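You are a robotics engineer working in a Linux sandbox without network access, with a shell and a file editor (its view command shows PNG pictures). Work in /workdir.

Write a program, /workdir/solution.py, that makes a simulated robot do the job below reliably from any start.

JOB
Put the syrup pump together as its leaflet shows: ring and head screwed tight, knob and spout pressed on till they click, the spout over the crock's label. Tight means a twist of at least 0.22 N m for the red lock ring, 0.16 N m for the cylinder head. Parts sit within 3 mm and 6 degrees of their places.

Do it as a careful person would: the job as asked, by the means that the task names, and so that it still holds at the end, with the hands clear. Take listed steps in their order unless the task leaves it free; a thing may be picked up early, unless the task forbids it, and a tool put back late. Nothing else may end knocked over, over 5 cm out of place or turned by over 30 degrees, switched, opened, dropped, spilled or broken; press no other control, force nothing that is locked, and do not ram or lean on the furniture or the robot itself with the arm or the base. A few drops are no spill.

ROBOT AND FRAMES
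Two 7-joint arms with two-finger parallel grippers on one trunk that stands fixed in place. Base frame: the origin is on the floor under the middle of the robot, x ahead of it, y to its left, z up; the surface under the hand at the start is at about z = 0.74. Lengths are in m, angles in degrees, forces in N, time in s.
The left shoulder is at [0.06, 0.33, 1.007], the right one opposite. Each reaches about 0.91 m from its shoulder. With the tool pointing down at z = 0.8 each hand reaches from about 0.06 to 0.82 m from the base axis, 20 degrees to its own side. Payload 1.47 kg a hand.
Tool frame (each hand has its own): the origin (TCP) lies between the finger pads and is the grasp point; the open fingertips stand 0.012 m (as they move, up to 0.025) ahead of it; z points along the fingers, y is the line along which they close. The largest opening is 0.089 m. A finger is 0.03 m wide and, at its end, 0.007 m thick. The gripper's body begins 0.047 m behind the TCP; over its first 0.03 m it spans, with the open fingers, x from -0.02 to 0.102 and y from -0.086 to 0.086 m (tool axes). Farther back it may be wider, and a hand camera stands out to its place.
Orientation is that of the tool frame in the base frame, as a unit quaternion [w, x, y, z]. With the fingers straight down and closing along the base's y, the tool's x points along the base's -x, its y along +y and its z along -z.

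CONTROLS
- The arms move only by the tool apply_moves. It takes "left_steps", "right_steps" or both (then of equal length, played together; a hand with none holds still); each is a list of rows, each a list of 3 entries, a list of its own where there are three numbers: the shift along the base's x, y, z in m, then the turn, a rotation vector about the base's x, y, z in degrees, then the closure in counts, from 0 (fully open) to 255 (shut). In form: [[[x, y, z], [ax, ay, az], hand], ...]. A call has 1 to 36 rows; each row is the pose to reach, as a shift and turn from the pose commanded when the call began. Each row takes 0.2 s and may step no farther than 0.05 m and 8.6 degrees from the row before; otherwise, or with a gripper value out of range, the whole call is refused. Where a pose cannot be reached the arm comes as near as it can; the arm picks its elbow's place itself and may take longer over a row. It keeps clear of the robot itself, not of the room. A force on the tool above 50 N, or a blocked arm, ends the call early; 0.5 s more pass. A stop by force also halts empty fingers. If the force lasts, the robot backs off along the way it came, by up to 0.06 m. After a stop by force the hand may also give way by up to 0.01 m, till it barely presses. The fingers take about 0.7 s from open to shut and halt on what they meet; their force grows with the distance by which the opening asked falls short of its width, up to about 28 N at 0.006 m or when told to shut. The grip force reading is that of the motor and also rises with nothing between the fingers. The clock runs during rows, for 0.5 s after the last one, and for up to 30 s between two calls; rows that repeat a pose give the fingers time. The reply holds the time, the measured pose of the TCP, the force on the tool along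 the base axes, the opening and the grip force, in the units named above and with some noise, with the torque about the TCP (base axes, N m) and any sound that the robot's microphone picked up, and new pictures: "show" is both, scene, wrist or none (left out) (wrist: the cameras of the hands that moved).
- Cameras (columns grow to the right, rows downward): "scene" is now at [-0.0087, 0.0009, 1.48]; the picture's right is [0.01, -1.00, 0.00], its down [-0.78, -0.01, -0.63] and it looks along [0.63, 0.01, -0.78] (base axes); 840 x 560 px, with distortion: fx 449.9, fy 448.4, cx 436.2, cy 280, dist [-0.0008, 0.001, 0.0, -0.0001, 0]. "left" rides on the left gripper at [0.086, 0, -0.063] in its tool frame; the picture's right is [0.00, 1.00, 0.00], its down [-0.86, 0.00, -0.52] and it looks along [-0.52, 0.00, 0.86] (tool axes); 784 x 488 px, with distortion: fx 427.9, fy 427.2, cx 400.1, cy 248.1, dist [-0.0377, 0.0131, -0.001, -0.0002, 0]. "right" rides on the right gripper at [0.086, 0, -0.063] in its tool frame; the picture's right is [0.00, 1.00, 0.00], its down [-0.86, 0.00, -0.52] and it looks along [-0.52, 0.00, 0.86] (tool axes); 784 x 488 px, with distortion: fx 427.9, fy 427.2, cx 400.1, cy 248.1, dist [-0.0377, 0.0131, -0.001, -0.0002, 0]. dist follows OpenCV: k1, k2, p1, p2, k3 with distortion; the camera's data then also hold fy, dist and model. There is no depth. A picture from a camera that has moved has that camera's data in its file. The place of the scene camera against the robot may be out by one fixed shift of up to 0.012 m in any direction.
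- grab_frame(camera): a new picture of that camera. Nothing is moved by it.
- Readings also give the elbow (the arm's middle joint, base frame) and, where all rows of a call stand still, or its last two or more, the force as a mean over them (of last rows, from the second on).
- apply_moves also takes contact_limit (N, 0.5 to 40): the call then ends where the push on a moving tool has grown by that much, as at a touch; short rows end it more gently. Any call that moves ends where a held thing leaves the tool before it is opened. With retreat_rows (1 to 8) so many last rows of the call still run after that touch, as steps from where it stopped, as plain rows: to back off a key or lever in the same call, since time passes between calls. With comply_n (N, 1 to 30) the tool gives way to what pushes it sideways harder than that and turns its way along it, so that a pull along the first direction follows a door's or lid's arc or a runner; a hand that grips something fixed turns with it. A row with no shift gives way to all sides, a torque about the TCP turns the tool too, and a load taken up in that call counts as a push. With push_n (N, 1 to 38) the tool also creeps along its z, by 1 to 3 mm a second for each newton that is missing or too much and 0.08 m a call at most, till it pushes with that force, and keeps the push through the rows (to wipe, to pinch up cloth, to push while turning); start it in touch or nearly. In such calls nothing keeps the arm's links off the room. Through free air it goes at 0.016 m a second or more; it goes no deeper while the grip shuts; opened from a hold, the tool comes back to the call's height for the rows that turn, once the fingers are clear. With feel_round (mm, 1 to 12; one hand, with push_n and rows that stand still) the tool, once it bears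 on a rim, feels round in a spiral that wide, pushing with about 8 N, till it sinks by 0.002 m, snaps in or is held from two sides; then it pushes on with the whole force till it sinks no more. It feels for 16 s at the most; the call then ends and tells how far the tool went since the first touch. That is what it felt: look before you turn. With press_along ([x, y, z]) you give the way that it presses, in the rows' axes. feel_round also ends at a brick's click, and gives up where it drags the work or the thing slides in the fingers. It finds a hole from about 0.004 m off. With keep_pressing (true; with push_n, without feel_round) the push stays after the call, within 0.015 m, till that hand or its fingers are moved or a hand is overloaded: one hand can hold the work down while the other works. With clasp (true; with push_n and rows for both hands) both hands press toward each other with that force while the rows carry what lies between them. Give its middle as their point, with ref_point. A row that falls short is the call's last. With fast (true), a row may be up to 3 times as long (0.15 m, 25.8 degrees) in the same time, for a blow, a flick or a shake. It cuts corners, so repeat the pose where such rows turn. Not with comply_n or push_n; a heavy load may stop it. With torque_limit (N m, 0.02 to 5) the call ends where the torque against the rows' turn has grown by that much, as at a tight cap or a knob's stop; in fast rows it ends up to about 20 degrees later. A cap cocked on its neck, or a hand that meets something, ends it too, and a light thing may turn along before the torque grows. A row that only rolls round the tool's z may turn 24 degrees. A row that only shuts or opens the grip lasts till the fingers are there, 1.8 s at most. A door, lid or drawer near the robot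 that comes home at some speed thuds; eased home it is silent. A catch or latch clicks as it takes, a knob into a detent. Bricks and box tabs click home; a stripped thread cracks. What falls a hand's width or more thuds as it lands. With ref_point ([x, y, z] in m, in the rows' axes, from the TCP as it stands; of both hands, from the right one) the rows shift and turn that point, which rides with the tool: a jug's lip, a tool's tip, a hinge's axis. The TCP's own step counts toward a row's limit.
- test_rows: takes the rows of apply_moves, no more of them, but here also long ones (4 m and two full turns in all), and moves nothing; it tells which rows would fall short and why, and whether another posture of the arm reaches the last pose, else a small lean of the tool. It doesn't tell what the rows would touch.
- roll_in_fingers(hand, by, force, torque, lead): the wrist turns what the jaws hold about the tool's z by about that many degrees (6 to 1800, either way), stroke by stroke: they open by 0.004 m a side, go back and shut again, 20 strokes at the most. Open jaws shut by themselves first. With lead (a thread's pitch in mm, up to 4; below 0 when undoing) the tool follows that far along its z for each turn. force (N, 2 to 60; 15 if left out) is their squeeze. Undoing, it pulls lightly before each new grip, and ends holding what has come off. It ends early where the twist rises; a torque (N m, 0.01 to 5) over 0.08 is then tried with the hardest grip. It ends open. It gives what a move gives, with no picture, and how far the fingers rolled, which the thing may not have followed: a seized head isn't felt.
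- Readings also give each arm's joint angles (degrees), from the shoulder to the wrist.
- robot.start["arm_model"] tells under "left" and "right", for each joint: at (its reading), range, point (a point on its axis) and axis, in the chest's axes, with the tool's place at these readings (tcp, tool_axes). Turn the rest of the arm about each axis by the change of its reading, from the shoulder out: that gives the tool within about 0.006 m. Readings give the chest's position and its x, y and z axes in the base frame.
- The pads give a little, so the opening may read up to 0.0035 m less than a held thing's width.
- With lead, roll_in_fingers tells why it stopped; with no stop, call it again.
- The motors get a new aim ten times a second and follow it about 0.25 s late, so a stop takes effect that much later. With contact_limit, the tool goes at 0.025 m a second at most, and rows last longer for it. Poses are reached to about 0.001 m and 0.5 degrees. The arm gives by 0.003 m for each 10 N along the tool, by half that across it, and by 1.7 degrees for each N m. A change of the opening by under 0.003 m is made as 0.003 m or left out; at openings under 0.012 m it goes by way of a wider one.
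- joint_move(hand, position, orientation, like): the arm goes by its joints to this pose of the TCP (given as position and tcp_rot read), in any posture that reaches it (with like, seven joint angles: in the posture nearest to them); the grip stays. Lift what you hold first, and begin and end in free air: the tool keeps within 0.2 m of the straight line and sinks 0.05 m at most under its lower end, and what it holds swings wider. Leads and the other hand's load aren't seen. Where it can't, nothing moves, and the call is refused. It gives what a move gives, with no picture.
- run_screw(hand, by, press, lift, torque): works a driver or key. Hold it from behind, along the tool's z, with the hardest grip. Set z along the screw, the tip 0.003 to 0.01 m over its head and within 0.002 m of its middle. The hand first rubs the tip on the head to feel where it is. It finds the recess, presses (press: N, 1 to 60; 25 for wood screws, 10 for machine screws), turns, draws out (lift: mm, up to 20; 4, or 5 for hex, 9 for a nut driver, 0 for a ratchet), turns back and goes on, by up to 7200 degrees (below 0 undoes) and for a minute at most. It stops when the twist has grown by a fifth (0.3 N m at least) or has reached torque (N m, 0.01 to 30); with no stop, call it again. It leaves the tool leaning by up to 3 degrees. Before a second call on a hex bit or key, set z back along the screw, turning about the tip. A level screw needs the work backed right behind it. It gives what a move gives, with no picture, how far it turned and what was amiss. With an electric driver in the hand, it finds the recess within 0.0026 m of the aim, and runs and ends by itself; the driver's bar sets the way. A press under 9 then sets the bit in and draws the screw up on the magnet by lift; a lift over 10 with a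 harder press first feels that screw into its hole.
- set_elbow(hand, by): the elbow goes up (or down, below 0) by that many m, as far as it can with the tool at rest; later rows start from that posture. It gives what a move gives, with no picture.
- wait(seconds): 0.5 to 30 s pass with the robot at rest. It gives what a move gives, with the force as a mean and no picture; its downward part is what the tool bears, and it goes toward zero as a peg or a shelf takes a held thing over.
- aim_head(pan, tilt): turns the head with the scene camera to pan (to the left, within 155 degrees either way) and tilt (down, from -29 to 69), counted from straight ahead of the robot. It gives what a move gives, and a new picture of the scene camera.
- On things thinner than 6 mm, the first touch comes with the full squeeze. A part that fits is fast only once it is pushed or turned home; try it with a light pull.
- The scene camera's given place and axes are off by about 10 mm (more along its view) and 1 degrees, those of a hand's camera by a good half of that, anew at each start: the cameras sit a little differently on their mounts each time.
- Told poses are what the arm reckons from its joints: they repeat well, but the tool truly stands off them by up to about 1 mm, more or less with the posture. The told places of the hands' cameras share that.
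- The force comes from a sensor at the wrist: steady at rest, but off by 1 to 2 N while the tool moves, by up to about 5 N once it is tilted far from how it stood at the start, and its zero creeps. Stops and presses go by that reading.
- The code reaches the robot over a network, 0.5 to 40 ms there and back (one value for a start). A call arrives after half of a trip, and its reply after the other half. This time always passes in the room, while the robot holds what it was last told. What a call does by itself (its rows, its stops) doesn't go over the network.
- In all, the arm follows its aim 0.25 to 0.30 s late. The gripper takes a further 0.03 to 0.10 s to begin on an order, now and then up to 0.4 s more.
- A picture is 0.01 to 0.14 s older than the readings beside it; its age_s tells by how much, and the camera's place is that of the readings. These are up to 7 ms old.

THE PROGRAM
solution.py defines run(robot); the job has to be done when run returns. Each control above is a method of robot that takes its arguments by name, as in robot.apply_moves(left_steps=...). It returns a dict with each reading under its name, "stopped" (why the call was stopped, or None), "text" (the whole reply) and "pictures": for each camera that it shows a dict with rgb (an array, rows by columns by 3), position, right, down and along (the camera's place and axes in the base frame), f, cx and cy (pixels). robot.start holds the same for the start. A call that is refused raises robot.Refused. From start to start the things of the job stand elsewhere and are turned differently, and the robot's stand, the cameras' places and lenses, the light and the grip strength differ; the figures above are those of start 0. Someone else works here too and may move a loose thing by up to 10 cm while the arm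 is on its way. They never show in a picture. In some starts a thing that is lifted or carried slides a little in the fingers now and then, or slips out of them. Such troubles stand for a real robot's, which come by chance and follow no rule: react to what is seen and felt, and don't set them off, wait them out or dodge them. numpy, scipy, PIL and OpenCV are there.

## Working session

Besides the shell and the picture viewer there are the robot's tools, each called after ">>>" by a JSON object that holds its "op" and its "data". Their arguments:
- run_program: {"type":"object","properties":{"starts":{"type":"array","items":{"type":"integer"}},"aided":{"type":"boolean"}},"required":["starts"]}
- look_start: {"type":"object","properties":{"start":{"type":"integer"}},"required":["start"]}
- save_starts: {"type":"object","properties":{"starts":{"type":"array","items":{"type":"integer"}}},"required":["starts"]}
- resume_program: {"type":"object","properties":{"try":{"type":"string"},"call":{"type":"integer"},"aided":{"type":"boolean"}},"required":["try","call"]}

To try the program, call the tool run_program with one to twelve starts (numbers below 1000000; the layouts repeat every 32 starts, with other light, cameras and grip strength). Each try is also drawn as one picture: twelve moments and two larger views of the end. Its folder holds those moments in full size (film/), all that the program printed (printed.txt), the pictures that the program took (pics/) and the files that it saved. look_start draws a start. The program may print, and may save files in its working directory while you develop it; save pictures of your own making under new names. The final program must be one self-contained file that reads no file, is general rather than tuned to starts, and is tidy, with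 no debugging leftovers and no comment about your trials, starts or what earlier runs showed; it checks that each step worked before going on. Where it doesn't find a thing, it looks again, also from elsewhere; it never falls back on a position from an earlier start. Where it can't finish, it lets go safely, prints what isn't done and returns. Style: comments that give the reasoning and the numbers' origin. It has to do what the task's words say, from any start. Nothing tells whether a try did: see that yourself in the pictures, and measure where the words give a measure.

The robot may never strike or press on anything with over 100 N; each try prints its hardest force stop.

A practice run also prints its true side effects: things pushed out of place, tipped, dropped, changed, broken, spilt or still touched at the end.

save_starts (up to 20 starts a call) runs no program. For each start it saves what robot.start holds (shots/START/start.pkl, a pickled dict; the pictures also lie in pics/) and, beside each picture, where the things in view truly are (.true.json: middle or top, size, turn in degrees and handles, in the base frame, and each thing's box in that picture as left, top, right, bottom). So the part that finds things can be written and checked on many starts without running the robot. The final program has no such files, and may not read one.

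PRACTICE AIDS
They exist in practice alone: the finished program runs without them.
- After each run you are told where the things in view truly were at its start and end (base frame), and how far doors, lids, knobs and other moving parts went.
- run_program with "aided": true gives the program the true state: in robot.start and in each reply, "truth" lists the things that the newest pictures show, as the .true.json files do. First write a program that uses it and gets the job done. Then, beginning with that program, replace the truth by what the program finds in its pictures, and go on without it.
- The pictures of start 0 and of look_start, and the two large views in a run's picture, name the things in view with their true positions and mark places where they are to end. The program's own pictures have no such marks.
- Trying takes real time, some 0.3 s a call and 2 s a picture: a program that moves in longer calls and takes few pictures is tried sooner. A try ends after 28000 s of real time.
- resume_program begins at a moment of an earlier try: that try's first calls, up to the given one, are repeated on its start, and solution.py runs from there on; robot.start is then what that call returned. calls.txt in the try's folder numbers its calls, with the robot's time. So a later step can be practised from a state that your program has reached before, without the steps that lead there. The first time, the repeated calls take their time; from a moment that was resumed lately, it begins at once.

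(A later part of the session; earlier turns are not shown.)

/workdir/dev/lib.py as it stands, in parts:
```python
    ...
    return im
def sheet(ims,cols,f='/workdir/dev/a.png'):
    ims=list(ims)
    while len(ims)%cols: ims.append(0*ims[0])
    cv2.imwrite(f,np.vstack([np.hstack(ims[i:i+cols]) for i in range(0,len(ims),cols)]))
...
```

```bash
        eyes = eye + higher * unit(eye - target) + nearer * unit((self.chain.shoulder - eye) * [1, 1, 0])
        cameras = np.array([pose(turn_onto(Z, target - place), place) for place in eyes])
        frames = cameras[:, None] @ pose(turn(Z, np.arange(0, 360, 30))) @ inverse(CAMERA)
        costs = (self.strain(frames) + 15 * higher + 80 * nearer + ((180 - lean(frames)) / 40) ** 2
                 + norm(swing(self.tool, frames.reshape(-1, 4, 4))).reshape(len(eyes), -1) / 150)
        self.go(cheapest(frames, costs))
        return self.look()

    def look_closely(self, frame, point):
        """Two views of a point from behind the tool pose that is going to work there.

        The arm's errors change with its posture, so the views differ from that pose by little
        more than a roll of the wrist. A hand that lies low is raised; one with a wide load stands
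        aside, so that the camera sees past it.
        """
        aside = max(carry(self.hold, self.held.shape.skin)[:, 0].max() - 0.02, 0) if self.held else 0
        upright = turn_vector(turn_onto(frame[:3, 2], -Z))
        rolls = pose(turn(Z, np.arange(-80, 81, 20)))
        options = list(product((0, 0.4, 0.8), (0.08, 0.11, 0.15, 0.2)))
        frames = np.array([turned(frame, turn(upright, share), point) @ rolls
                           @ pose(place=[-aside, 0, -back]) for share, back in options])
        sweeps = sliding_window_view(self.strain(frames), 5, axis=1).max(-1)
        costs = sweeps + (np.array(options) @ [3, 15])[:, None] + [0.6, 0.2, 0, 0.2, 0.6]
        views = []
        ends = cheapest(np.stack([frames[:, :5], frames[:, 4:]], 2), costs)
        for end in sorted(ends, key=lambda end: norm(swing(self.tool, end))):
            self.go(end)
            views.append(self.look())
        return views


E
cat > src/60_grasp.py <<'E'
# ---------------------------------------------------------------------------------------------
# Choosing an arm and a grasp
# ---------------------------------------------------------------------------------------------

@dataclass
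class Plan:
    """How a part gets from one pose to another."""

    cost: float = np.inf
    arm: Arm = None
    start: np.ndarray = None  # a round part's frame is turned to suit the goal
    goal: np.ndarray = None
    grasp: np.ndarray = None  # the tool's pose in the part's frame
    contact: np.ndarray = None  # where the pads hold the part, in its frame

    @property
    def pick(self):
        return self.start @ self.grasp


def grasps(grip, contact, tilt):
    """Ways to lay the pads on a contact, as (cost, tool poses for all spins), the best first.

    The hand is tilted about the line along which it closes; above 0, its camera is on top. The
    contact lies some way in from the pad's lower side edge and from its end, as far as leaves
    the pad's lowest corner above the grip's floor. The pad is 30 mm wide.
    """
    rotations = turn(Z, grip.spins) @ turn(Y, tilt) @ DOWN
    sin, cos = np.sin(np.radians(abs(tilt))), max(np.cos(np.radians(tilt)), 0.01)
    found = []
    for side in (15, 10, 20, 6, 24, 3.5):
        deepest = (contact[2] / MM - grip.floor - side * sin) / cos
        for end in {min(depth, deepest) for depth in (12, 7, 3)} if deepest > 2.8 else ():
            on_pad = np.array([np.copysign(1, tilt) * (side - 15), 0, -end]) * MM
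            on_pad[2] += fingertip(grip.width * MM)
            cost = ((side - 15) / 8) ** 2 + 6 / end
            found.append((cost, pose(rotations, contact - rotations @ on_pad)))
    return sorted(found, key=lambda grasp: grasp[0])


class Planner:
    """Weighs all arms, tilts, spins and places on the pads for one part."""

    TILTS = sorted(range(-60, 121, 15), key=abs)

    def __init__(self, arms, relief, failures):
        self.arms, self.relief, self.failures = arms, relief, failures

    def reaching(self, arm, frames, lift):
        """The cost of coming down onto tool poses; what has failed before costs more."""
        costs = arm.effort(np.vstack([frames, raised(frames, lift)]), self.relief)
        failed = sum(4 * near(frames, frame, 0.03, 25) for by, frame in self.failures if by is arm)
        leaning = ((180 - lean(frames)) / 35) ** 2
        # Fingers that don't stand side by side couldn't come down on both sides of the part.
        askew = np.where(abs(frames[:, 2, 1]) < 0.2, 0, np.inf)
        return costs.reshape(2, -1).max(0) + failed + leaning + askew

    def carrying(self, part, start, goal):
        """The best plan for taking a part from one pose to another."""
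        best, grip = Plan(), part.grip
        hand, gaping = hand_points(grip.width, grip.width + GAPE), hand_points(grip.width + GAPE)
        itself = Relief([(part.shape, start)])
        starts = [start, part.flipped(start, start[:3, 1])][:1 + part.two_ended]
        spins = np.array(grip.spins)
        # A round part may be put down at another spin than it was taken at.
        respin = abs(wrapped(spins[:, None] - spins)) / 400
        respin[respin > 0] += 0 if part.round else np.inf
        # Weight that hangs beside the grip turns a part more easily about the closing line.
        respin += abs(grip.x * np.cos(np.radians(spins))) / 40
        for tilt, frame, (rank, height), arm in product(self.TILTS, starts, enumerate(grip.heights),
                                                        self.arms):
            contact = np.array([grip.x, 0, height]) * MM
            ways = grasps(grip, contact, tilt)
            if not ways or rank / 2 + (tilt / 35) ** 2 + ways[0][0] > best.cost:
                continue
            taking = self.reaching(arm, frame @ ways[0][1], 60)
            if np.isinf(taking).all():
                continue
            giving = self.reaching(arm, goal @ ways[0][1], part.entry - part.loose + 30)
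            for cost, family in ways:
                if rank / 2 + cost + taking.min() + giving.min() >= best.cost:
                    break
                picks, places = frame @ family, goal @ family
                take = taking + self.relief.crowding(carry(picks, hand))
                take[np.isinf(itself.crowding(carry(picks, gaping)))] = np.inf
                give = giving + self.relief.crowding(carry(places, hand))
                if part.torque:  # the hand has to turn to and fro there
                    give = ndimage.maximum_filter1d(give, 5, mode='wrap')
                totals = rank / 2 + cost + take[:, None] + give + respin
                i, j = np.unravel_index(np.argmin(totals), totals.shape)
                if totals[i, j] < best.cost:
                    best = Plan(totals[i, j], arm, picks[i] @ inverse(family[j]), goal, family[j],
                                contact)
        return best

    def bearing(self, grip, frame):
        """The best plan for laying the fingers on a part that is on the pump."""
        best, contact = Plan(), grip.heights[0] * MM * Z
        hand = hand_points(grip.width, grip.width + GAPE)
        for tilt, arm in product(self.TILTS, self.arms):
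            for cost, family in grasps(grip, contact, tilt)[:1]:
                totals = (cost + self.reaching(arm, frame @ family, 40)
                          + self.relief.crowding(carry(frame @ family, hand)))
                if totals.min() < best.cost:
                    best = Plan(totals.min(), arm, frame, frame, cheapest(family, totals), contact)
        return best


E
cat > src/70_job.py <<'E'
# ---------------------------------------------------------------------------------------------
# The job
# ---------------------------------------------------------------------------------------------

PITCH = 2  # mm for each turn, of both threads
# Where a part is tried next if it doesn't go in: two rings, finer than its play of about 2 mm.
SPIRAL = MM * np.vstack([0 * X, 1.8 * turn(Z, [0, 180, 60, 240, 120, 300]) @ X,
                         3.6 * turn(Z, np.arange(0, 360, 36)) @ X])


def lettering(view, crock, others):
    """How strongly light and dark alternate along the middle of the crock's +x wall.

    The wall is glossy and mirrors the table, so the label is told by its letters, not its colour.
    Gives None if the view doesn't show that place.
    """
    points = carry(crock, np.mgrid[85.5:86, -25:25:0.5, 38:66].T[:, :, 0] * MM)
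    seen = view.sees(points.reshape(-1, 3), others).reshape(points.shape[:2])
    light = np.log(sample(view.rgb, view.project(points)).mean(2) + 10)
    fine, broad = (ndimage.gaussian_filter(light, (1, width)) for width in (1, 6))
    return np.mean(abs(fine - broad)[seen]) if seen.mean() > 0.3 else None


class Job:
    def __init__(self, robot):
        self.link, self.bench = Link(robot), Bench()
        self.arms = [Arm(self.link, side, self.bench) for side in ('left', 'right')]
        self.arm = self.arms[0]  # the one at work; the other is parked
        self.crock = self.bench.crock
        self.plan = None  # the last one
        self.failures = []  # (arm, tool pose) of the plans that didn't work for this part

    def use(self, arm):
        self.arms[arm is self.arms[0]].park()
        self.arm = arm
        return arm

    def spotter(self, place):
        """The arm that looks at a place: the one with a load, else the nearer one."""
        if self.arm.held:
            return self.arm
        return self.use(min(self.arms, key=lambda arm: norm(arm.chain.shoulder - place)
                            - 0.1 * (arm is self.arm)))

    # Finding things

    def survey(self):
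        """Each hand looks down on its half of the bench from six places. Its fingers stand at
        three openings in these pictures, which so tell as well where its camera truly sits.
        """
        groups = []
        stations = [(0.36, 0.41), (0.62, 0.41), (0.62, 0.19), (0.62, -0.03), (0.36, -0.03),
                    (0.36, 0.19)]
        for arm in map(self.use, self.arms):
            shots = []
            for (x, y), opening in zip(stations, [0.019, 0.054, WIDEST, 0.019, 0.054, WIDEST]):
                eye = np.array([x, y * arm.sign, 1.16])
                ahead = turn_onto(-Z, [max(0.45 - x, 0), 0, TABLE - eye[2]])
                rotation = ahead @ turn(Z, 90 * arm.sign) @ turn(Y, 31) @ DOWN
                arm.go(pose(rotation, eye - rotation @ CAMERA[:3, 3]))
                arm.grip(opening)
                shots.append(arm.shoot())
            arm.camera, _ = camera_in_tool(shots)
            # Most of what the pictures show is grey table.
            pixels = np.vstack([picture['rgb'][::8, ::8].reshape(-1, 3) for picture, _ in shots])
            arm.grey = np.median((pixels + 1.0) / (pixels.mean(1, keepdims=True) + 1), 0)
            groups.append([arm.view(*shot) for shot in shots])
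        for thing in self.bench.things:
            frame, match = self.bench.find(thing, groups, (0.2, -0.5), (0.95, 0.58))
            if match > LIKELY:
                self.bench.put(thing, frame)
        self.bench.strangers = strange_heights(sum(groups, []), self.bench.standing())

    def search_for(self, thing, hint):
        """Looks for a thing anew: round a hint first, and from there all over the bench."""
        spots = [np.array([x, y, TABLE]) for x in (0.35, 0.58, 0.81) for y in (-0.3, 0.03, 0.36)]
        hint = np.r_[hint[:2], TABLE]
        thing.pose, best = None, (None, 0)
        for spot in [hint] + sorted(spots, key=lambda spot: norm(spot - hint)):
            arm = self.spotter(spot)
            if not arm.held:
                arm.grip(WIDEST)
            eyes = spot + 0.36 * Z + 0.1 * turn(Z, [60, 180, 300]) @ X
            views = arm.past_load([arm.look_from(eye, spot) for eye in eyes])
            found = self.bench.find(thing, [views], spot - 0.2, spot + 0.2)
            best = max(best, found, key=lambda one: one[1])
            if best[1] > (SURE + LIKELY) / 2:
                break
        if best[1] < LIKELY:
            raise Trouble(f'the {thing.name} is nowhere to be seen')
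        self.bench.put(thing, best[0])

    def locate(self, thing, views):
        """Measures a thing in close views. Gives whether they showed it; if they didn't, it is
        looked for anew.
        """
        middle = thing.middle
        frame, match = thing.measure(thing.pose, views, 6)
        for span in (0.03, 0.13):
            if match < SURE:
                found = self.bench.find(thing, [views], middle - span, middle + span)
                frame, match = found if found[1] > 1.1 * match else (frame, match)
        facing = heading(thing.pose)
        if match > LIKELY:
            self.bench.put(thing, frame)
        else:
            self.search_for(thing, middle)
        # The crock's ends differ only by the label, which stays on the side where it was.
        if thing is self.crock and abs(wrapped(heading(thing.pose) - facing)) > 90:
            thing.pose = thing.pose @ pose(turn(Z, 180))
        return match > LIKELY

    def find_label(self):
        """Turns the crock's frame so that its x axis points to the label."""
        crock = self.crock
        if crock.pose is None:
            self.search_for(crock, np.array([0.55, 0]))
        ends = sorted([crock.pose, crock.flipped(crock.pose, Z)], key=lambda end: end[0, 0])
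        scores = []
        for end in ends:
            wall = carry(end, np.array([85, 0, 52]) * MM)
            view = self.spotter(wall).look_from(wall + 0.14 * end[:3, 0] + 0.18 * Z, wall)
            score = lettering(view, end, self.bench.standing())
            scores.append(0.03 if score is None else score)
            if scores[0] > 0.06:
                break
        crock.pose = ends[np.argmax(scores)]

    # Taking a part and putting it down

    def make_plan(self, part):
        """Plans a part's way onto the pump, or, if no one grasp will do, to a better place on the
        table. Gives whether it is the first.
        """
        relief = self.bench.relief(part)
        planner = Planner(self.arms, relief, self.failures)
        seat = self.crock.pose @ part.seat(part.home if part.torque else part.loose)
        self.plan = planner.carrying(part, part.pose, seat)
        if self.plan.cost < np.inf:
            return True
        spot = relief.free_spot(part.shape.reach + 0.04)
        for yaw, rest in product([0] if part.round else range(0, 360, 45), part.rests[:1]):
            stop = pose(turn(Z, yaw) @ turn(X, rest)) @ pose(place=-part.shape.middle)
            stop = shifted(stop, spot - carry(stop, part.shape.skin)[:, 2].min() * Z)
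            if planner.carrying(part, stop, seat).cost < np.inf:
                self.plan = planner.carrying(part, part.pose, stop)
                if self.plan.cost < np.inf:
                    return False
        part.pose = None
        raise Trouble('no hand can get at it')

    def take(self, part):
        """Picks a part up. Gives whether it is held so that it can go onto the pump."""
        if part.pose is None:
            self.search_for(part, self.arm.tool[:3, 3])
        self.make_plan(part)
        for _ in range(4):
            before, arm = self.plan, self.use(self.plan.arm)
            arm.grip(WIDEST)
            views = arm.look_closely(before.pick, carry(before.start, before.contact))
            shown = self.locate(part, views)
            direct = self.make_plan(part)
            if shown and self.plan.arm is arm and near(self.plan.pick, before.pick, 0.03, 100):
                break
        else:
            raise Trouble("its place couldn't be made out")
        plan = self.plan
        arm.grip((part.grip.width + GAPE) * MM)
        top = carry(part.pose, part.shape.skin)[:, 2].max()
        arm.go(shifted(plan.pick, (top + 0.025 - carry(plan.pick, arm.bulk)[:, 2].min()) * Z))
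        if arm.touches(plan.pick, step=4) and not near(arm.tool, plan.pick, 2.5 * MM, 3):
            raise Trouble('the fingers came down on something')
        view = arm.look()
        if fit(part.shape, plan.start, [view], (0.5, 0.5, 0.5, 1, 1, 1), 2)[1] < LIKELY / 2:
            raise Trouble('it is no longer where it was')
        arm.grip(0)
        if abs(arm.read('width') / MM - part.grip.width) > 3.5:
            raise Trouble("the fingers didn't close on it as they should")
        # The pads centre the part and square it up; only errors along their faces stay.
        contact = carry(inverse(view.tool) @ plan.start, plan.contact) * [1, 0, 1]
        rotation = turn(swing(inverse(plan.grasp), inverse(view.tool) @ plan.start) * Y, 1)
        arm.held = part
        arm.hold = pose(rotation @ plan.grasp[:3, :3].T, contact) @ pose(place=-plan.contact)
        arm.move(raised(arm.tool, 35), 5)
        return direct

    def set_down(self, frame):
        """Puts the held part on the bench."""
        arm, part = self.arm, self.arm.held
        tool = frame @ inverse(arm.hold)
        arm.go(raised(tool, 35))
        arm.touches(raised(tool, -3))
        part.pose = frame
        arm.release()

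    def let_go(self):
        """After a trouble: puts a held part back where it was, and frees the fingers."""
        if self.arm.held:
            self.set_down(self.plan.start)
        elif self.arm.tool[2, 3] < TALLEST:
            if not self.arm.opening:
                self.arm.grip(self.arm.read('width') + GAPE * MM)
            self.arm.withdraw()

    # Putting a part on the pump

    def check_hold(self, views):
        """Measures the held part in the fingers. The camera sees it from one side only, so what
        was known before the grip is kept for a small part, unless it has clearly slid.
        """
        arm, part = self.arm, self.arm.held
        views, up = [view.from_tool() for view in views], arm.hold[:3, 2]
        slack = (0.7, 4, 2 * (part is not self.bench.cover) + 0.3, 3, 0.2, 3)
        axes = np.c_[np.cross(Y, up), Y, up]
        kept = fit(part.shape, arm.hold, views, [0.05] * 6, 0.5)
        slid = fit(part.shape, arm.hold, views, slack, 8, axes=axes, pivot=self.plan.contact)
        if slid[1] > kept[1] + 0.12 * part.round:
            arm.hold = slid[0]

    def opening_for(self, part, views):
        """The pose in which a part enters, from a fit of just the piece that takes it."""
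        seat = self.crock.pose @ part.seat(part.entry)
        if part is self.bench.body:
            return seat
        # The plunger's rod can lean; the pump body only has play in the crock.
        on_rod = part.entry > MOUTH + 10
        host = self.bench.plunger if on_rod else self.bench.body
        guess = self.crock.pose @ host.seat(self.bench.levels[host])
        pivot = carry(inverse(guess), seat[:3, 3])
        slack = (1.5, 1.5, 0.02, 2, 2, 1) if on_rod else (0.02, 0.02, 1, 2, 2, 1)
        frame, match = fit(host.shape, guess, views, slack, 4,
                           [(self.bench.pump(host), self.crock.pose)], pivot=pivot)
        if match < LIKELY:
            return seat
        facing = heading(frame if part is self.bench.cover else seat)
        return pose(turn(Z, facing), [*carry(frame, pivot)[:2], seat[2, 3]])

    def put_on(self, part):
        arm = self.arm
        for _ in range(3):
            seat = self.crock.pose @ part.seat(part.entry)
            views = arm.look_closely(seat @ inverse(arm.hold), seat[:3, 3])
            if (self.locate(self.crock, arm.past_load(views))
                    and near(self.crock.pose @ part.seat(part.entry), seat, 0.03, 20)):
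                break
        else:
            raise Trouble("the crock's place couldn't be made out")
        self.check_hold(views)
        entry = self.opening_for(part, arm.past_load(views))
        arm.go(raised(entry @ inverse(arm.hold), 25))
        if part is self.bench.body:
            self.ease_into_crock(entry)
        elif part.entry > part.loose:
            entry = self.feel_into(part, entry)
        # A rod may lean, so the way down ends over the middle of what is below.
        end = raised(entry, part.loose - part.entry) @ inverse(arm.hold)
        if part.entry == part.loose:
            arm.settle(raised(end, 3), arm.hold[:3, 3])
        if part.drops:
            arm.touches(end)
        else:
            arm.touches(raised(end, -15 if part.push else -6), 15 if part.push else 5)
        short = (arm.tool - end)[2, 3] / MM
        if short > 4 and not part.push:
            raise Trouble(f'it stuck {short:.0f} mm short of its seat')
        self.bench.mount(part, part.home if part.drops else part.loose + short * (short > 3))

    def feel_into(self, part, entry):
        """Lowers the held part into its opening, trying round about if it lands on the rim."""
        arm = self.arm
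        for offset in SPIRAL:
            tool = shifted(entry, offset) @ inverse(arm.hold)
            arm.settle(raised(tool, 4), arm.hold[:3, 3])
            arm.touches(raised(tool, -14 if part.push else -9), 9 if part.push else 3, 1.5)
            if arm.tool[2, 3] < tool[2, 3] - 4.5 * MM:
                return shifted(entry, offset)
            arm.move(raised(tool, 6), 5)
        raise Trouble("it doesn't go in")

    def ease_into_crock(self, entry):
        """The body has 2 mm of play and the rim no lead-in: so one end goes in first, tilted and
        well clear of its wall, and slides up to that wall before the other end comes down.
        """
        arm, end = self.arm, BODY.low[0] * X
        for aside, yaw in ((0, 0), (2, 0), (-2, 0), (0, 1.2), (0, -1.2), (2, -1.2), (-2, 1.2)):
            above, inside, at_wall, level = (
                entry @ pose(turn(Z, yaw) @ turn(Y, -tilt), end + np.array([x, aside, z]) * MM)
                @ pose(place=-end) @ inverse(arm.hold)
                for x, z, tilt in ((8, 6, 7), (8, -8, 7), (-3, -8, 7), (-2, -12, 0)))
            arm.settle(above, carry(arm.hold, end))
            if not arm.touches(inside, 4):
                arm.move(at_wall, 3)
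                if not arm.touches(level, 5, 1):
                    return
            arm.move(raised(arm.tool, 20), 5)
        raise Trouble("it doesn't go into the crock")

    # Fastening a part

    def reach_for(self, part, grip):
        """Brings the fingers onto a part that is on the pump, and shuts them."""
        for _ in range(3):
            frame = self.crock.pose @ part.seat(self.bench.levels[part])
            others = self.bench.standing(self.crock) + [(self.bench.pump(part), self.crock.pose)]
            planner = Planner(self.arms, Relief(others, self.bench.strangers), self.failures)
            self.plan = planner.bearing(grip, frame)
            if self.plan.cost == np.inf:
                raise Trouble('no hand can get at it')
            arm = self.use(self.plan.arm)
            arm.grip(WIDEST)
            seen = self.confirm(part, arm.look_closely(self.plan.pick, frame[:3, 3]))
            if near(seen, frame, 0.03, 20):
                break
        tool = seen @ self.plan.grasp
        arm.grip((grip.width + GAPE) * MM * (grip.width > 0))
        arm.go(raised(tool, 45))
        arm.touches(tool)
        arm.grip(0)
        if not near(arm.tool, tool, 8 * MM, 4) or abs(arm.read('width') / MM - grip.width) > 3.5:
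            raise Trouble("the fingers didn't get onto it")

    def press(self, part, clicks):
        """Presses a push fit home, no harder than it takes."""
        self.reach_for(part, part.push)
        arm, free = self.arm, self.arm.read('contact_force')
        for force in (20, 26, 32, 38):
            arm.push(force)
            if self.link.clicks > clicks:
                break
        arm.ease(free)
        self.let_go()
        if part.clicks and self.link.clicks == clicks:
            raise Trouble("it didn't click")

    def screw(self, part):
        """Runs a ring down its thread in strokes about the thread's axis, and tightens it."""
        if not self.arm.held:
            self.reach_for(part, part.grip)
            self.arm.hold = inverse(self.plan.grasp)
        arm, self.arm.held = self.arm, None
        seat, axis = arm.tool, carry(arm.tool, arm.hold[:3, 3])

        def stroke(angles, wound):
            return raised(turned(seat, turn(Z, angles), axis), -PITCH * np.minimum(wound / 360, 3))

        # The strokes span the angles at which the hand is clear and the arm's posture stays alike.
        angles = np.arange(-240, 241, 8)
        frames = stroke(angles, 0)
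        relief = Relief(self.bench.standing(self.crock) + [(self.bench.pump(part), self.crock.pose)],
                        self.bench.strangers)
        costs = arm.effort(frames, relief) + relief.crowding(
            carry(raised(frames, -3), hand_points(part.grip.width + GAPE)))
        joints, now = arm.chain.solve(frames)[0], len(angles) // 2
        free = (costs < costs[now] + 3) & np.all(abs(joints - joints[now])[:, :6] < 45, 1)
        runs = ndimage.label(free | (abs(angles) <= 16))[0]
        angles = angles[runs == runs[now]][:35]
        first, last, angle, wound = angles[-1], angles[0], 0, 0
        while wound < 5 * 360:
            # The thread has three turns. A stop comes late, so the last bit goes slowly.
            way = [angle]
            while way[-1] > last:
                way.append(way[-1] - (8 if wound + angle - way[-1] < 2.6 * 360 else 2.5))
            way = np.array(way)
            snug = arm.follow(stroke(way, wound + angle - way), torque_limit=0.1)
            reached = (swing(seat, arm.tool)[2] - last + 30) % 360 + last - 30
            wound += angle - reached
            angle = min(first, reached + 24) if snug else first
            arm.grip((part.grip.width + GAPE) * MM)
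            back = np.linspace(reached, angle, int(abs(angle - reached) / 8) + 2)
            arm.follow(stroke(back, wound))
            arm.grip(0)
            if abs(arm.read('width') / MM - part.grip.width) > 3.5:
                raise Trouble('the fingers lost it')
            if snug and self.tighten(part, axis):
                return self.let_go()
        raise Trouble("it doesn't get tight")

    def tighten(self, part, axis):
        """Twists a snug ring tight, with a good margin. Gives whether the twist was reached.

        By its own weight the crock holds just 0.23 N m, so the hand presses it onto the table.
        """
        arm, free = self.arm, self.arm.read('contact_force')
        arm.push(float(np.clip(11 + free[2], 5, 17)))
        way = turned(arm.tool, turn(Z, -0.7 * np.arange(1, 21)), axis)
        tight = arm.follow(way, torque_limit=1.6 * part.torque)
        arm.ease(free)
        return tight

    # Checking

    def confirm(self, part, views):
        """Makes sure that views show a part on the pump, and gives its pose there."""
        self.locate(self.crock, views)
        guess = self.crock.pose @ part.seat(self.bench.levels[part])
        frame, match = fit(part.shape, guess, views, (2, 2, 2, 2, 2, 1), 4,
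                           [(self.bench.pump(part), self.crock.pose)])
        if match < LIKELY / 2:
            self.bench.mount(part, None)
            raise Trouble("it isn't on the pump")
        return shifted(guess, (frame - guess)[:3, 3] * [1, 1, 0])

    def confirm_inside(self, part):
        """Looks down a tube at the part that was let into it."""
        frame = self.crock.pose @ part.seat(part.home)
        mouth = (self.crock.pose @ part.seat(MOUTH))[:3, 3]
        self.arm.grip(WIDEST)
        view = self.arm.look_from(mouth + 0.17 * Z, mouth)

    def assemble(self, part, clicks):
        """Does one step of the leaflet, from whatever state an earlier try has left."""
        for _ in range(3):
            if part not in self.bench.levels:
                if self.take(part):
                    self.put_on(part)
                else:
                    self.set_down(self.plan.goal)
        if part not in self.bench.levels:
            raise Trouble("it couldn't be brought within reach")
        if part.torque and self.bench.levels[part] != part.home:
            self.screw(part)
        elif self.arm.held:
            self.arm.release()
        if part.push and self.bench.levels[part] != part.home and self.link.clicks == clicks:
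            self.press(part, clicks)
        self.bench.mount(part, part.home)
        if part.drops:
            return self.confirm_inside(part)
        frame = self.crock.pose @ part.seat(part.home)
        self.arm.grip(WIDEST)
        self.confirm(part, self.arm.look_closely(frame @ self.plan.grasp, frame[:3, 3]))

    def persist(self, name, step, *arguments):
        """Tries a step until it works, a few times at most. Gives whether it did."""
        self.failures = []
        for attempt in range(7):
            try:
                if attempt:
                    self.let_go()
                self.plan = None
                step(*arguments)
                return True
            except Trouble as trouble:
                print(f'{name}: {trouble}')
                if self.plan and self.plan.arm:
                    self.failures.append((self.plan.arm, self.plan.pick))
        return False

    def finish(self):
        for arm in (self.arm, *self.arms):
            arm.park()


def run(robot):
    job = Job(robot)
    left = list(job.bench.parts)
    if job.persist('survey', job.survey) and job.persist('label', job.find_label):
        while left and job.persist(left[0].name, job.assemble, left[0], job.link.clicks):
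            del left[0]
    if left:
        job.persist('letting go', job.let_go)
    job.persist('parking', job.finish)
    print('Not done: ' + ', '.join(part.name for part in left) if left else 'The pump is together.')
E
cd dev; python - <<'E'
from sub import *
sub('00_head','from functools import cached_property, lru_cache\n','from functools import cached_property, lru_cache\nfrom itertools import product\n')
sub('00_head','import numpy as np\nimport cv2\n','import cv2\nimport numpy as np\nfrom numpy.lib.stride_tricks import sliding_window_view\n')
sub('28_hand','WIDEST = 0.0889\n','WIDEST = 0.0889\nGAPE = 10  # mm that the fingers stand wider than a part that they take or leave\n')
sub('40_bench','''    """Something didn't work; the step may be tried again."""

''','''    """Something didn't work; the step may be tried again."""


def cheapest(options, costs):
    if np.isinf(costs).all():
        raise Trouble('the arm finds no room there')
    return options[np.unravel_index(np.argmin(costs), costs.shape)]

''')
sub('40_bench',"self.body, self.cover = self.parts[:2]","self.body, self.cover, self.plunger = (self.parts[i] for i in (0, 1, 6))")
sub('40_bench','''    def seat(self''','''    @property
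    def drops(self):
        """Whether its place lies deeper in a tube than the fingers can follow."""
        return self.loose - self.home > 10

    def seat(self''')
E
cat > hook.py <<'E'


# ======================= development hook =======================
import pickle as _pk, time as _time, os as _os, sys as _sys, traceback as _tb, json as _json, glob as _glob
np.set_printoptions(suppress=True, linewidth=200, precision=3)
cv2.setNumThreads(1)
_NAME = {'crock':'syrup crock','drying board':'drying board','pump body':'pump body','cover':'crock cover','lock ring':'red lock ring','small ball':'small valve ball','large ball':'large valve ball','spring':'pump spring','plunger':'plunger','cylinder head':'cylinder head','collar':'portion collar','knob':'pump knob','spout':'pump spout'}
class H: n=0; t=0; truth=[]; out=None; rec=None; old=[]; job=None; stop=None; resume=None; quiet=0; pics=[]
def log(*a):
    print('%d %.0fs/%.0f'%(H.n,H.t,_time.process_time()),*a,file=H.out,flush=True)
def _records(d):
    out=[]
    with open(d+'/rec.pkl','rb') as f:
        while True:
            try: out.append(_pk.load(f))
            except Exception: return out
def _rgb(r):
    r=dict(r); r['pictures']={k:dict(p,rgb=cv2.imread(p['file'])[:,:,::-1].copy()) if _os.path.exists(p.get('file','')) else p for k,p in r.get('pictures',{}).items()}; return r
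def _strip(r,live=True):
    r={k:v for k,v in r.items() if k!='text'}
    r['pictures']={k:{a:b for a,b in p.items() if a!='rgb'} for k,p in (r.get('pictures') or {}).items()}
    for k,p in r['pictures'].items(): p.setdefault('file',_os.getcwd()+'/pics/%03d_%s.png'%(H.n,k))
    return r
class Ended(BaseException): pass
class Rob:
    def __init__(s,robot):
        s.r=robot; s.Refused=robot.Refused
        s.start=H.old[0][2] if H.old else robot.start
        if H.rec: _pk.dump(('start',{},_strip(s.start)),H.rec)
        s.i=0
    def __getattr__(s,k):
        def f(**kw):
            s.i+=1
            if s.i<len(H.old):
                k0,kw0,r=H.old[s.i]
                if k0!=k: log('DIVERGED',k0,k); raise Ended
                if not isinstance(r,str): r=_rgb(r)
            else:
                try: r=getattr(s.r,k)(**kw)
                except s.Refused as e: r=str(e)
            if isinstance(r,str):
                if H.rec: _pk.dump((k,kw,r),H.rec); H.rec.flush()
                log('REFUSED',k,r); raise s.Refused(r)
            H.n+=1; H.t=r.get('time_s',H.t)
            if H.rec: _pk.dump((k,kw,_strip(r)),H.rec); H.rec.flush()
            if r.get('truth'): H.truth=r['truth']; H.all=r['truth']+[t for t in getattr(H,'all',[]) if not any(t['name']==u['name'] and (t['name']!='portion collar' or norm(np.subtract(t['centre'],u['centre']))<.01) for u in r['truth'])]
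            if r.get('stopped') and 'asked' not in r['stopped']: log('   STOP',r['stopped'][:150])
            if r.get('heard'): log('   HEARD',r['heard'])
            for key in r:
                if 'out of reach' in key or 'short' in key: log('   SHORT',key[:60],str(r[key])[:100])
            return r
        return f
def _vs(thing,frame):
    if frame is None: return 'none'
    sk=carry(frame,thing.shape.skin); c=carry(frame,(CROCK if thing.name=='crock' else thing.shape).middle)
    T=[t for t in getattr(H,'all',[]) if t['name']==_NAME[thing.name]]
    s='%s hd%.1f ln%.1f'%(c,heading(frame),lean(frame))
    if T:
        t=min(T,key=lambda t:norm(c-t['centre'])); s+=' err%s true hd%.0f ln%.0f'%(((c-t['centre'])*1e3).round(1),wrapped(t['yaw']-90),t['tilt'])
    return s
def _after(cls,name,fn):
    old=getattr(cls,name) if cls else globals()[name]
    def new(*a,**k):
        r=old(*a,**k)
        try: fn(r,*a,**k)
        except Ended: raise
        except Exception: log('hook error',_tb.format_exc()[-300:])
        return r
    if cls: setattr(cls,name,new)
    else: globals()[name]=new
def _plan(p):
    if not p.arm: return 'none'
    return '%.1f %s pad%s pick hd%.0f ln%.0f place hd%.0f ln%.0f'%(p.cost,p.arm.side,(carry(inverse(p.grasp),p.contact)*1e3).round(),heading(p.pick),180-lean(p.pick),heading(p.goal@p.grasp),180-lean(p.goal@p.grasp))
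def _fit(r,shape,guess,*a,**k):
    who=_sys._getframe(2).f_code.co_name
    if who not in('measure','<listcomp>'): log('    fit',who,'m%.2f'%r[1],swing(guess,r[0]).round(1),((carry(r[0],k.get('pivot',shape.middle))-carry(guess,k.get('pivot',shape.middle)))*1e3).round(1))
_after(None,'fit',_fit)
_after(None,'camera_in_tool',lambda r,s:log('camera q%.2f'%r[1],swing(CAMERA,r[0]),(r[0]-CAMERA)[:3,3]*1e3))
_after(None,'lettering',lambda r,v,c,o:log('lettering',r,'hd%.0f'%heading(c),v.eye))
_after(Bench,'find',lambda r,b,t,*a:log('  find',t.name,'m%.2f'%r[1],_vs(t,r[0])))
_after(Part,'measure',lambda r,t,*a:_sys._getframe(2).f_code.co_name=='locate' and log('  measure',t.name,'m%.2f'%r[1],_vs(t,r[0])))
_after(Planner,'carrying',lambda r,*a:log('  plan',_plan(r)))
_after(Planner,'bearing',lambda r,*a:log('  bearing',_plan(r)))
_after(Job,'find_label',lambda r,j:log('label',_vs(j.crock,j.crock.pose)))
_after(Job,'take',lambda r,j,p:log('  taken w',j.arm.read('width'),j.arm.read('grip_force')))
_after(Job,'check_hold',lambda r,j,v:log('  hold',_vs(j.arm.held,v[-1].tool@j.arm.hold)))
_after(Arm,'touches',lambda r,a,g,*b,**k:log('    touches',_sys._getframe(2).f_code.co_name,r,((a.tool-g)[:3,3]*1e3).round(1),a.read('contact_force')))
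_after(Arm,'push',lambda r,a,f:log('    push',f,a.tool[:3,3].round(4),a.read('contact_force')))
_after(Arm,'follow',lambda r,a,f,**k:'torque_limit' in k and log('    turn',r,len(f),'left %.0f'%swing(a.tool,f[-1])[2],'z%.4f'%a.tool[2,3],a.read('contact_force'),a.read('torque'),'wound',_sys._getframe(2).f_locals.get('wound')))
_after(Job,'assemble',lambda r,j,p,*c:log('DONE',p.name,_vs(p,j.crock.pose@p.seat(p.home))))
_persist=Job.persist
def _p(j,name,step,*a):
    H.job=j
    if name==H.stop: raise Ended
    def s(*a):
        log('==',name)
        try: return step(*a)
        except Trouble as e: log('TROUBLE',name,e,'@',' '.join('%s:%d'%(f.name,f.lineno) for f in _tb.extract_tb(e.__traceback__) if f.name not in('new','s'))); raise
    return _persist(j,name,s,*a)
Job.persist=_p
_run=run
def run(robot):
    H.out=open('log.txt','w'); H.rec=open('rec.pkl','wb')
    if H.resume:
        H.old=[]; n=-1
        for r in _records('/workdir/'+H.resume[0]):
            if n>=H.resume[1]: break
            H.old.append(r); n+=not isinstance(r[2],str)
    try: _run(Rob(robot))
    except Ended: pass
    except Exception: log('CRASH',_tb.format_exc()); print('CRASH',_tb.format_exc()[-400:])
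E
cat > mk.sh <<'E'
#!/bin/bash
# mk.sh final | mk.sh dev ["python statements"]
cd /workdir
if [ "$1" = final ]; then cat src/*.py > solution.py; else cat src/*.py dev/hook.py > solution.py; echo "$2" >> solution.py; fi
python -c "
import os; os.chdir('/tmp'); exec(open('/workdir/solution.py').read())"
E
cat > replay.py <<'E'
"""replay(run, own=True): re-runs a recorded try offline; own=False uses the present src"""
import sys,glob
def load(d,own=False):
    G={'__name__':'__main__'}
    for f in ([d+'/solution.py'] if own else sorted(glob.glob('/workdir/src/*.py'))+['/workdir/dev/hook.py']): exec(compile(open(f).read(),f,'exec'),G)
    G['H'].old=G['_records'](d); G['H'].out=sys.stdout; G['H'].stop=None
    return G
def play(G):
    class R:
        class Refused(Exception): pass
        def __getattr__(s,k): raise G['Ended']
    try: G['_run'](G['Rob'](R()))
    except G['Ended']: pass
    return G['H'].job
if __name__=='__main__': play(load('/workdir/runs/'+sys.argv[1],len(sys.argv)>2))
E
./mk.sh dev "H.stop='pump body'"; awk 'length>100{print FILENAME": "FNR}' ../src/*.py
```

```text
../src/40_bench.py: 181
../src/55_arm.py: 143
../src/55_arm.py: 215
../src/55_arm.py: 230
../src/70_job.py: 349
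```

>>> {"op": "run_program", "data": {"starts": [9,28], "aided": true}}

```text
start 9: the program ran to its end; ended at 129 s after 79 calls; force stops 0; side effects: none; picture: runs/021_start9/film.png
truly, at the start (base frame, m): syrup crock middle [0.57, 0.073, 0.79], turned -84.0 degrees; pump body middle [0.602, 0.207, 0.804], turned -89.0 degrees; crock cover middle [0.66, 0.352, 0.748], turned -92.0 degrees; large valve ball middle [0.682, -0.098, 0.757], turned -150.0 degrees; small valve ball middle [0.718, -0.122, 0.754], turned -36.0 degrees; pump spring middle [0.71, 0.099, 0.775], turned -177.0 degrees; plunger middle [0.61, -0.119, 0.795], turned -107.0 degrees; portion collar middle [0.432, -0.213, 0.746], turned -39.0 degrees; portion collar middle [0.442, -0.006, 0.746], turned -160.0 degrees; red lock ring middle [0.423, 0.191, 0.746], turned 9.0 degrees; cylinder head middle [0.411, 0.108, 0.748], turned 5.0 degrees; pump knob middle [0.505, -0.16, 0.761], turned 38.0 degrees; pump spout middle [0.592, -0.191, 0.775], turned -92.0 degrees; crumb pan middle [0.45, -0.4, 0.749], turned -90.0 degrees; black roller middle [0.625, -0.305, 0.765], turned -90.0 degrees; drying board middle [0.617, -0.127, 0.754], turned -92.0 degrees
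truly, at the end (base frame, m): syrup crock middle [0.57, 0.073, 0.79], turned -84.0 degrees; pump body middle [0.602, 0.207, 0.804], turned -89.0 degrees; crock cover middle [0.66, 0.352, 0.748], turned -92.0 degrees; large valve ball middle [0.682, -0.098, 0.757], turned -150.0 degrees; small valve ball middle [0.718, -0.122, 0.754], turned -36.0 degrees; pump spring middle [0.71, 0.099, 0.775], turned -177.0 degrees; plunger middle [0.61, -0.119, 0.795], turned -107.0 degrees; portion collar middle [0.432, -0.213, 0.746], turned -39.0 degrees; portion collar middle [0.442, -0.006, 0.746], turned -160.0 degrees; red lock ring middle [0.423, 0.191, 0.746], turned 9.0 degrees; cylinder head middle [0.411, 0.108, 0.748], turned 5.0 degrees; pump knob middle [0.505, -0.16, 0.761], turned 38.0 degrees; pump spout middle [0.592, -0.191, 0.775], turned -92.0 degrees; drying board middle [0.617, -0.127, 0.754], turned -92.0 degrees; black roller middle [0.625, -0.305, 0.765], turned -90.0 degrees; black thumb nut middle [0.565, 0.712, 0.822], turned -90.0 degrees

start 28: the program ran to its end; ended at 137 s after 83 calls; force stops 0; side effects: none; picture: runs/021_start28/film.png
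truly, at the start (base frame, m): syrup crock middle [0.68, 0.002, 0.79], turned 98.0 degrees; pump body middle [0.632, 0.143, 0.804], turned -90.0 degrees; crock cover middle [0.71, 0.268, 0.748], turned -92.0 degrees; large valve ball middle [0.531, -0.041, 0.749], turned 92.0 degrees; small valve ball middle [0.534, -0.149, 0.754], turned 1.0 degrees; pump spring middle [0.468, -0.035, 0.775], turned -55.0 degrees; plunger middle [0.634, -0.119, 0.795], turned 168.0 degrees; portion collar middle [0.836, -0.263, 0.746], turned 89.0 degrees; portion collar middle [0.459, -0.263, 0.746], turned 172.0 degrees; red lock ring middle [0.486, 0.048, 0.746], turned -118.0 degrees; cylinder head middle [0.566, 0.241, 0.748], turned 90.0 degrees; pump knob middle [0.897, -0.149, 0.753], turned -159.0 degrees; pump spout middle [0.591, -0.245, 0.775], turned -90.0 degrees; drying board middle [0.615, -0.18, 0.754], turned -90.0 degrees; crumb pan middle [0.5, -0.45, 0.749], turned -90.0 degrees; black roller middle [0.675, -0.355, 0.765], turned -90.0 degrees
truly, at the end (base frame, m): syrup crock middle [0.749, 0.0, 0.79], turned 98.0 degrees; pump body middle [0.632, 0.143, 0.804], turned -90.0 degrees; crock cover middle [0.71, 0.268, 0.748], turned -92.0 degrees; large valve ball middle [0.531, -0.041, 0.749], turned 92.0 degrees; small valve ball middle [0.534, -0.149, 0.754], turned 1.0 degrees; pump spring middle [0.468, -0.035, 0.775], turned -55.0 degrees; plunger middle [0.634, -0.119, 0.795], turned 168.0 degrees; portion collar middle [0.836, -0.263, 0.746], turned 89.0 degrees; portion collar middle [0.459, -0.263, 0.746], turned 172.0 degrees; red lock ring middle [0.486, 0.048, 0.746], turned -118.0 degrees; cylinder head middle [0.566, 0.241, 0.748], turned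 90.0 degrees; pump knob middle [0.897, -0.149, 0.753], turned -159.0 degrees; pump spout middle [0.591, -0.245, 0.775], turned -90.0 degrees; syrup pump leaflet middle [0.946, 0.128, 0.873], turned -81.0 degrees; drying board middle [0.615, -0.18, 0.754], turned -90.0 degrees; black roller middle [0.675, -0.355, 0.765], turned -90.0 degrees
```

```bash
cd /workdir && cat runs/021_start9/log.txt runs/021_start28/log.txt; ls runs/021_start28/pics; cat > dev/pics.py <<'E'
import sys,glob,cv2,numpy as np
# pics.py run first last [scale] [cols]
d='/workdir/runs/'+sys.argv[1]; a,b=int(sys.argv[2]),int(sys.argv[3]); k=float(sys.argv[4]) if len(sys.argv)>4 else .5; cols=int(sys.argv[5]) if len(sys.argv)>5 else 3
fs=sorted((int(f.split('/')[-1].split('_')[0]),f) for f in glob.glob(d+'/pics/*.png')); ims=[]
for n,f in fs:
    if a<=n<=b:
        im=cv2.resize(cv2.imread(f),(int(784*k),int(488*k)),interpolation=cv2.INTER_AREA); cv2.putText(im,str(n),(4,14),0,.5,(0,255,255),1); ims.append(im)
while len(ims)%cols: ims.append(0*ims[0])
cv2.imwrite('/workdir/dev/a.png',np.vstack([np.hstack(ims[i:i+cols]) for i in range(0,len(ims),cols)]))
E
python dev/pics.py 021_start28 1 200 .45 4
```

```text
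0 0s/1 == survey
37 45s/3 camera q0.93 [-0.306  0.248  0.558] [-3.479  2.235  1.841]
74 93s/5 camera q0.87 [ 0.129 -0.234  0.184] [-0.64  -2.111 15.713]
74 93s/8   find crock m0.62 [0.571 0.072 0.791] hd-173.6 ln0.0 err[ 1.4 -0.9  1.3] true hd-174 ln0
74 93s/14   find drying board m0.44 [ 0.616 -0.13   0.749] hd-1.8 ln0.0 err[-1.2 -3.2 -4.5] true hd178 ln0
74 93s/19   find pump body m0.49 [0.604 0.205 0.806] hd-178.6 ln0.0 err[ 2.2 -1.9  1.7] true hd-179 ln0
74 93s/22   find cover m0.65 [0.659 0.349 0.748] hd177.3 ln0.0 err[-1.4 -3.3  0.3] true hd178 ln0
74 93s/24   find lock ring m0.63 [0.422 0.189 0.747] hd-37.4 ln0.0 err[-1.4 -2.4  0.6] true hd-81 ln0
74 93s/25   find small ball m0.39 [ 0.719 -0.124  0.756] hd0.0 ln0.0 err[ 1.1 -2.   1.6] true hd-126 ln0
74 93s/25   find large ball m0.44 [ 0.68  -0.101  0.756] hd-0.0 ln0.0 err[-2.3 -2.8 -1.4] true hd120 ln0
74 93s/30   find spring m0.17 [ 0.624 -0.434  0.756] hd-89.0 ln90.0 err[ -86.1 -532.8  -18.6] true hd93 ln0
74 93s/39   find plunger m0.49 [ 0.61  -0.121  0.794] hd128.1 ln0.0 err[ 0.1 -2.2 -0.6] true hd163 ln0
74 93s/40   find cylinder head m0.54 [0.413 0.107 0.748] hd-178.2 ln0.0 err[ 2.  -0.6  0.3] true hd-85 ln0
74 93s/41   find collar m0.65 [ 0.428 -0.214  0.747] hd53.3 ln0.0 err[-3.7 -1.4  0.7] true hd-129 ln0
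74 93s/43   find collar m0.53 [ 0.443 -0.007  0.747] hd-11.1 ln0.0 err[ 0.8 -1.2  0.9] true hd110 ln0
74 93s/45   find knob m0.52 [ 0.506 -0.161  0.762] hd-33.4 ln0.0 err[ 0.9 -1.2  1. ] true hd-52 ln0
74 93s/49   find spout m0.43 [ 0.592 -0.193  0.775] hd178.5 ln2.5 err[ 0.1 -2.  -0.2] true hd178 ln3
74 93s/51 == label
79 129s/51 lettering 0.23595562139468695 hd-174 [0.35  0.048 0.956]
79 129s/51 label [0.571 0.072 0.79 ] hd-173.6 ln0.0 err[ 1.4 -0.9  0. ] true hd-174 ln0
0 0s/1 == survey
37 46s/3 camera q0.90 [ 0.286  0.252 -0.279] [-2.593  3.57   3.9  ]
74 94s/5 camera q0.88 [ 0.554 -0.183  0.218] [-6.327 -0.561  7.951]
74 94s/8   find crock m0.57 [0.68  0.004 0.79 ] hd8.0 ln0.0 err[ 0.1  1.6 -0.1] true hd8 ln0
74 94s/13   find drying board m0.48 [ 0.616 -0.184  0.752] hd-0.0 ln0.0 err[ 1.  -3.6 -1.8] true hd-180 ln0
74 94s/17   find pump body m0.49 [0.632 0.141 0.805] hd-179.4 ln0.0 err[ 0.3 -1.7  1.4] true hd-180 ln0
74 94s/20   find cover m0.71 [0.71  0.266 0.748] hd178.5 ln0.0 err[-0.  -1.7  0.1] true hd178 ln0
74 94s/22   find lock ring m0.69 [0.487 0.046 0.746] hd139.5 ln0.0 err[ 0.6 -2.2 -0.3] true hd152 ln0
74 94s/23   find small ball m0.48 [ 0.534 -0.148  0.755] hd0.1 ln0.0 err[-0.4  1.4  1. ] true hd-89 ln0
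74 94s/24   find large ball m0.59 [ 0.532 -0.044  0.75 ] hd0.0 ln0.0 err[ 0.6 -2.9  1. ] true hd2 ln0
74 94s/29   find spring m0.40 [ 0.468 -0.036  0.775] hd-162.4 ln0.0 err[-0.1 -1.3  0.4] true hd-145 ln0
74 94s/38   find plunger m0.48 [ 0.634 -0.118  0.796] hd-97.9 ln0.0 err[-0.3  1.5  0.6] true hd78 ln0
74 94s/40   find cylinder head m0.54 [0.567 0.239 0.748] hd30.6 ln0.0 err[ 0.6 -2.5 -0. ] true hd0 ln0
74 94s/42   find collar m0.63 [ 0.458 -0.262  0.746] hd22.0 ln0.0 err[-0.5  1.1  0.4] true hd82 ln0
74 94s/43   find collar m0.63 [ 0.837 -0.261  0.746] hd-158.7 ln0.0 err[ 0.6  1.6 -0.4] true hd-1 ln0
74 94s/45   find knob m0.55 [ 0.898 -0.151  0.753] hd-1.8 ln0.0 err[ 1.4 -2.4 -0. ] true hd111 ln0
74 94s/49   find spout m0.42 [ 0.591 -0.243  0.775] hd-179.9 ln1.9 err[ 0.3  1.5 -0.5] true hd-180 ln3
74 94s/51 == label
79 130s/51 lettering 0.00853557237669479 hd-172 [ 0.464 -0.028  0.965]
83 137s/52 lettering 0.04067752829018346 hd8 [ 0.789 -0.011  0.963]
83 137s/52 label [0.68  0.004 0.79 ] hd8.0 ln0.0 err[-68.9   3.6   0. ] true hd8 ln0
000_left.json
000_left.png
000_right.json
000_right.png
000_scene.json
000_scene.png
011_left.json
011_left.png
018_left.json
018_left.png
023_left.json
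023_left.png
030_left.json
030_left.png
037_left.json
037_left.png
044_left.json
044_left.png
056_right.json
056_right.png
063_right.json
063_right.png
068_right.json
068_right.png
075_right.json
075_right.png
082_right.json
082_right.png
089_right.json
089_right.png
095_right.json
095_right.png
100_right.json
100_right.png
```

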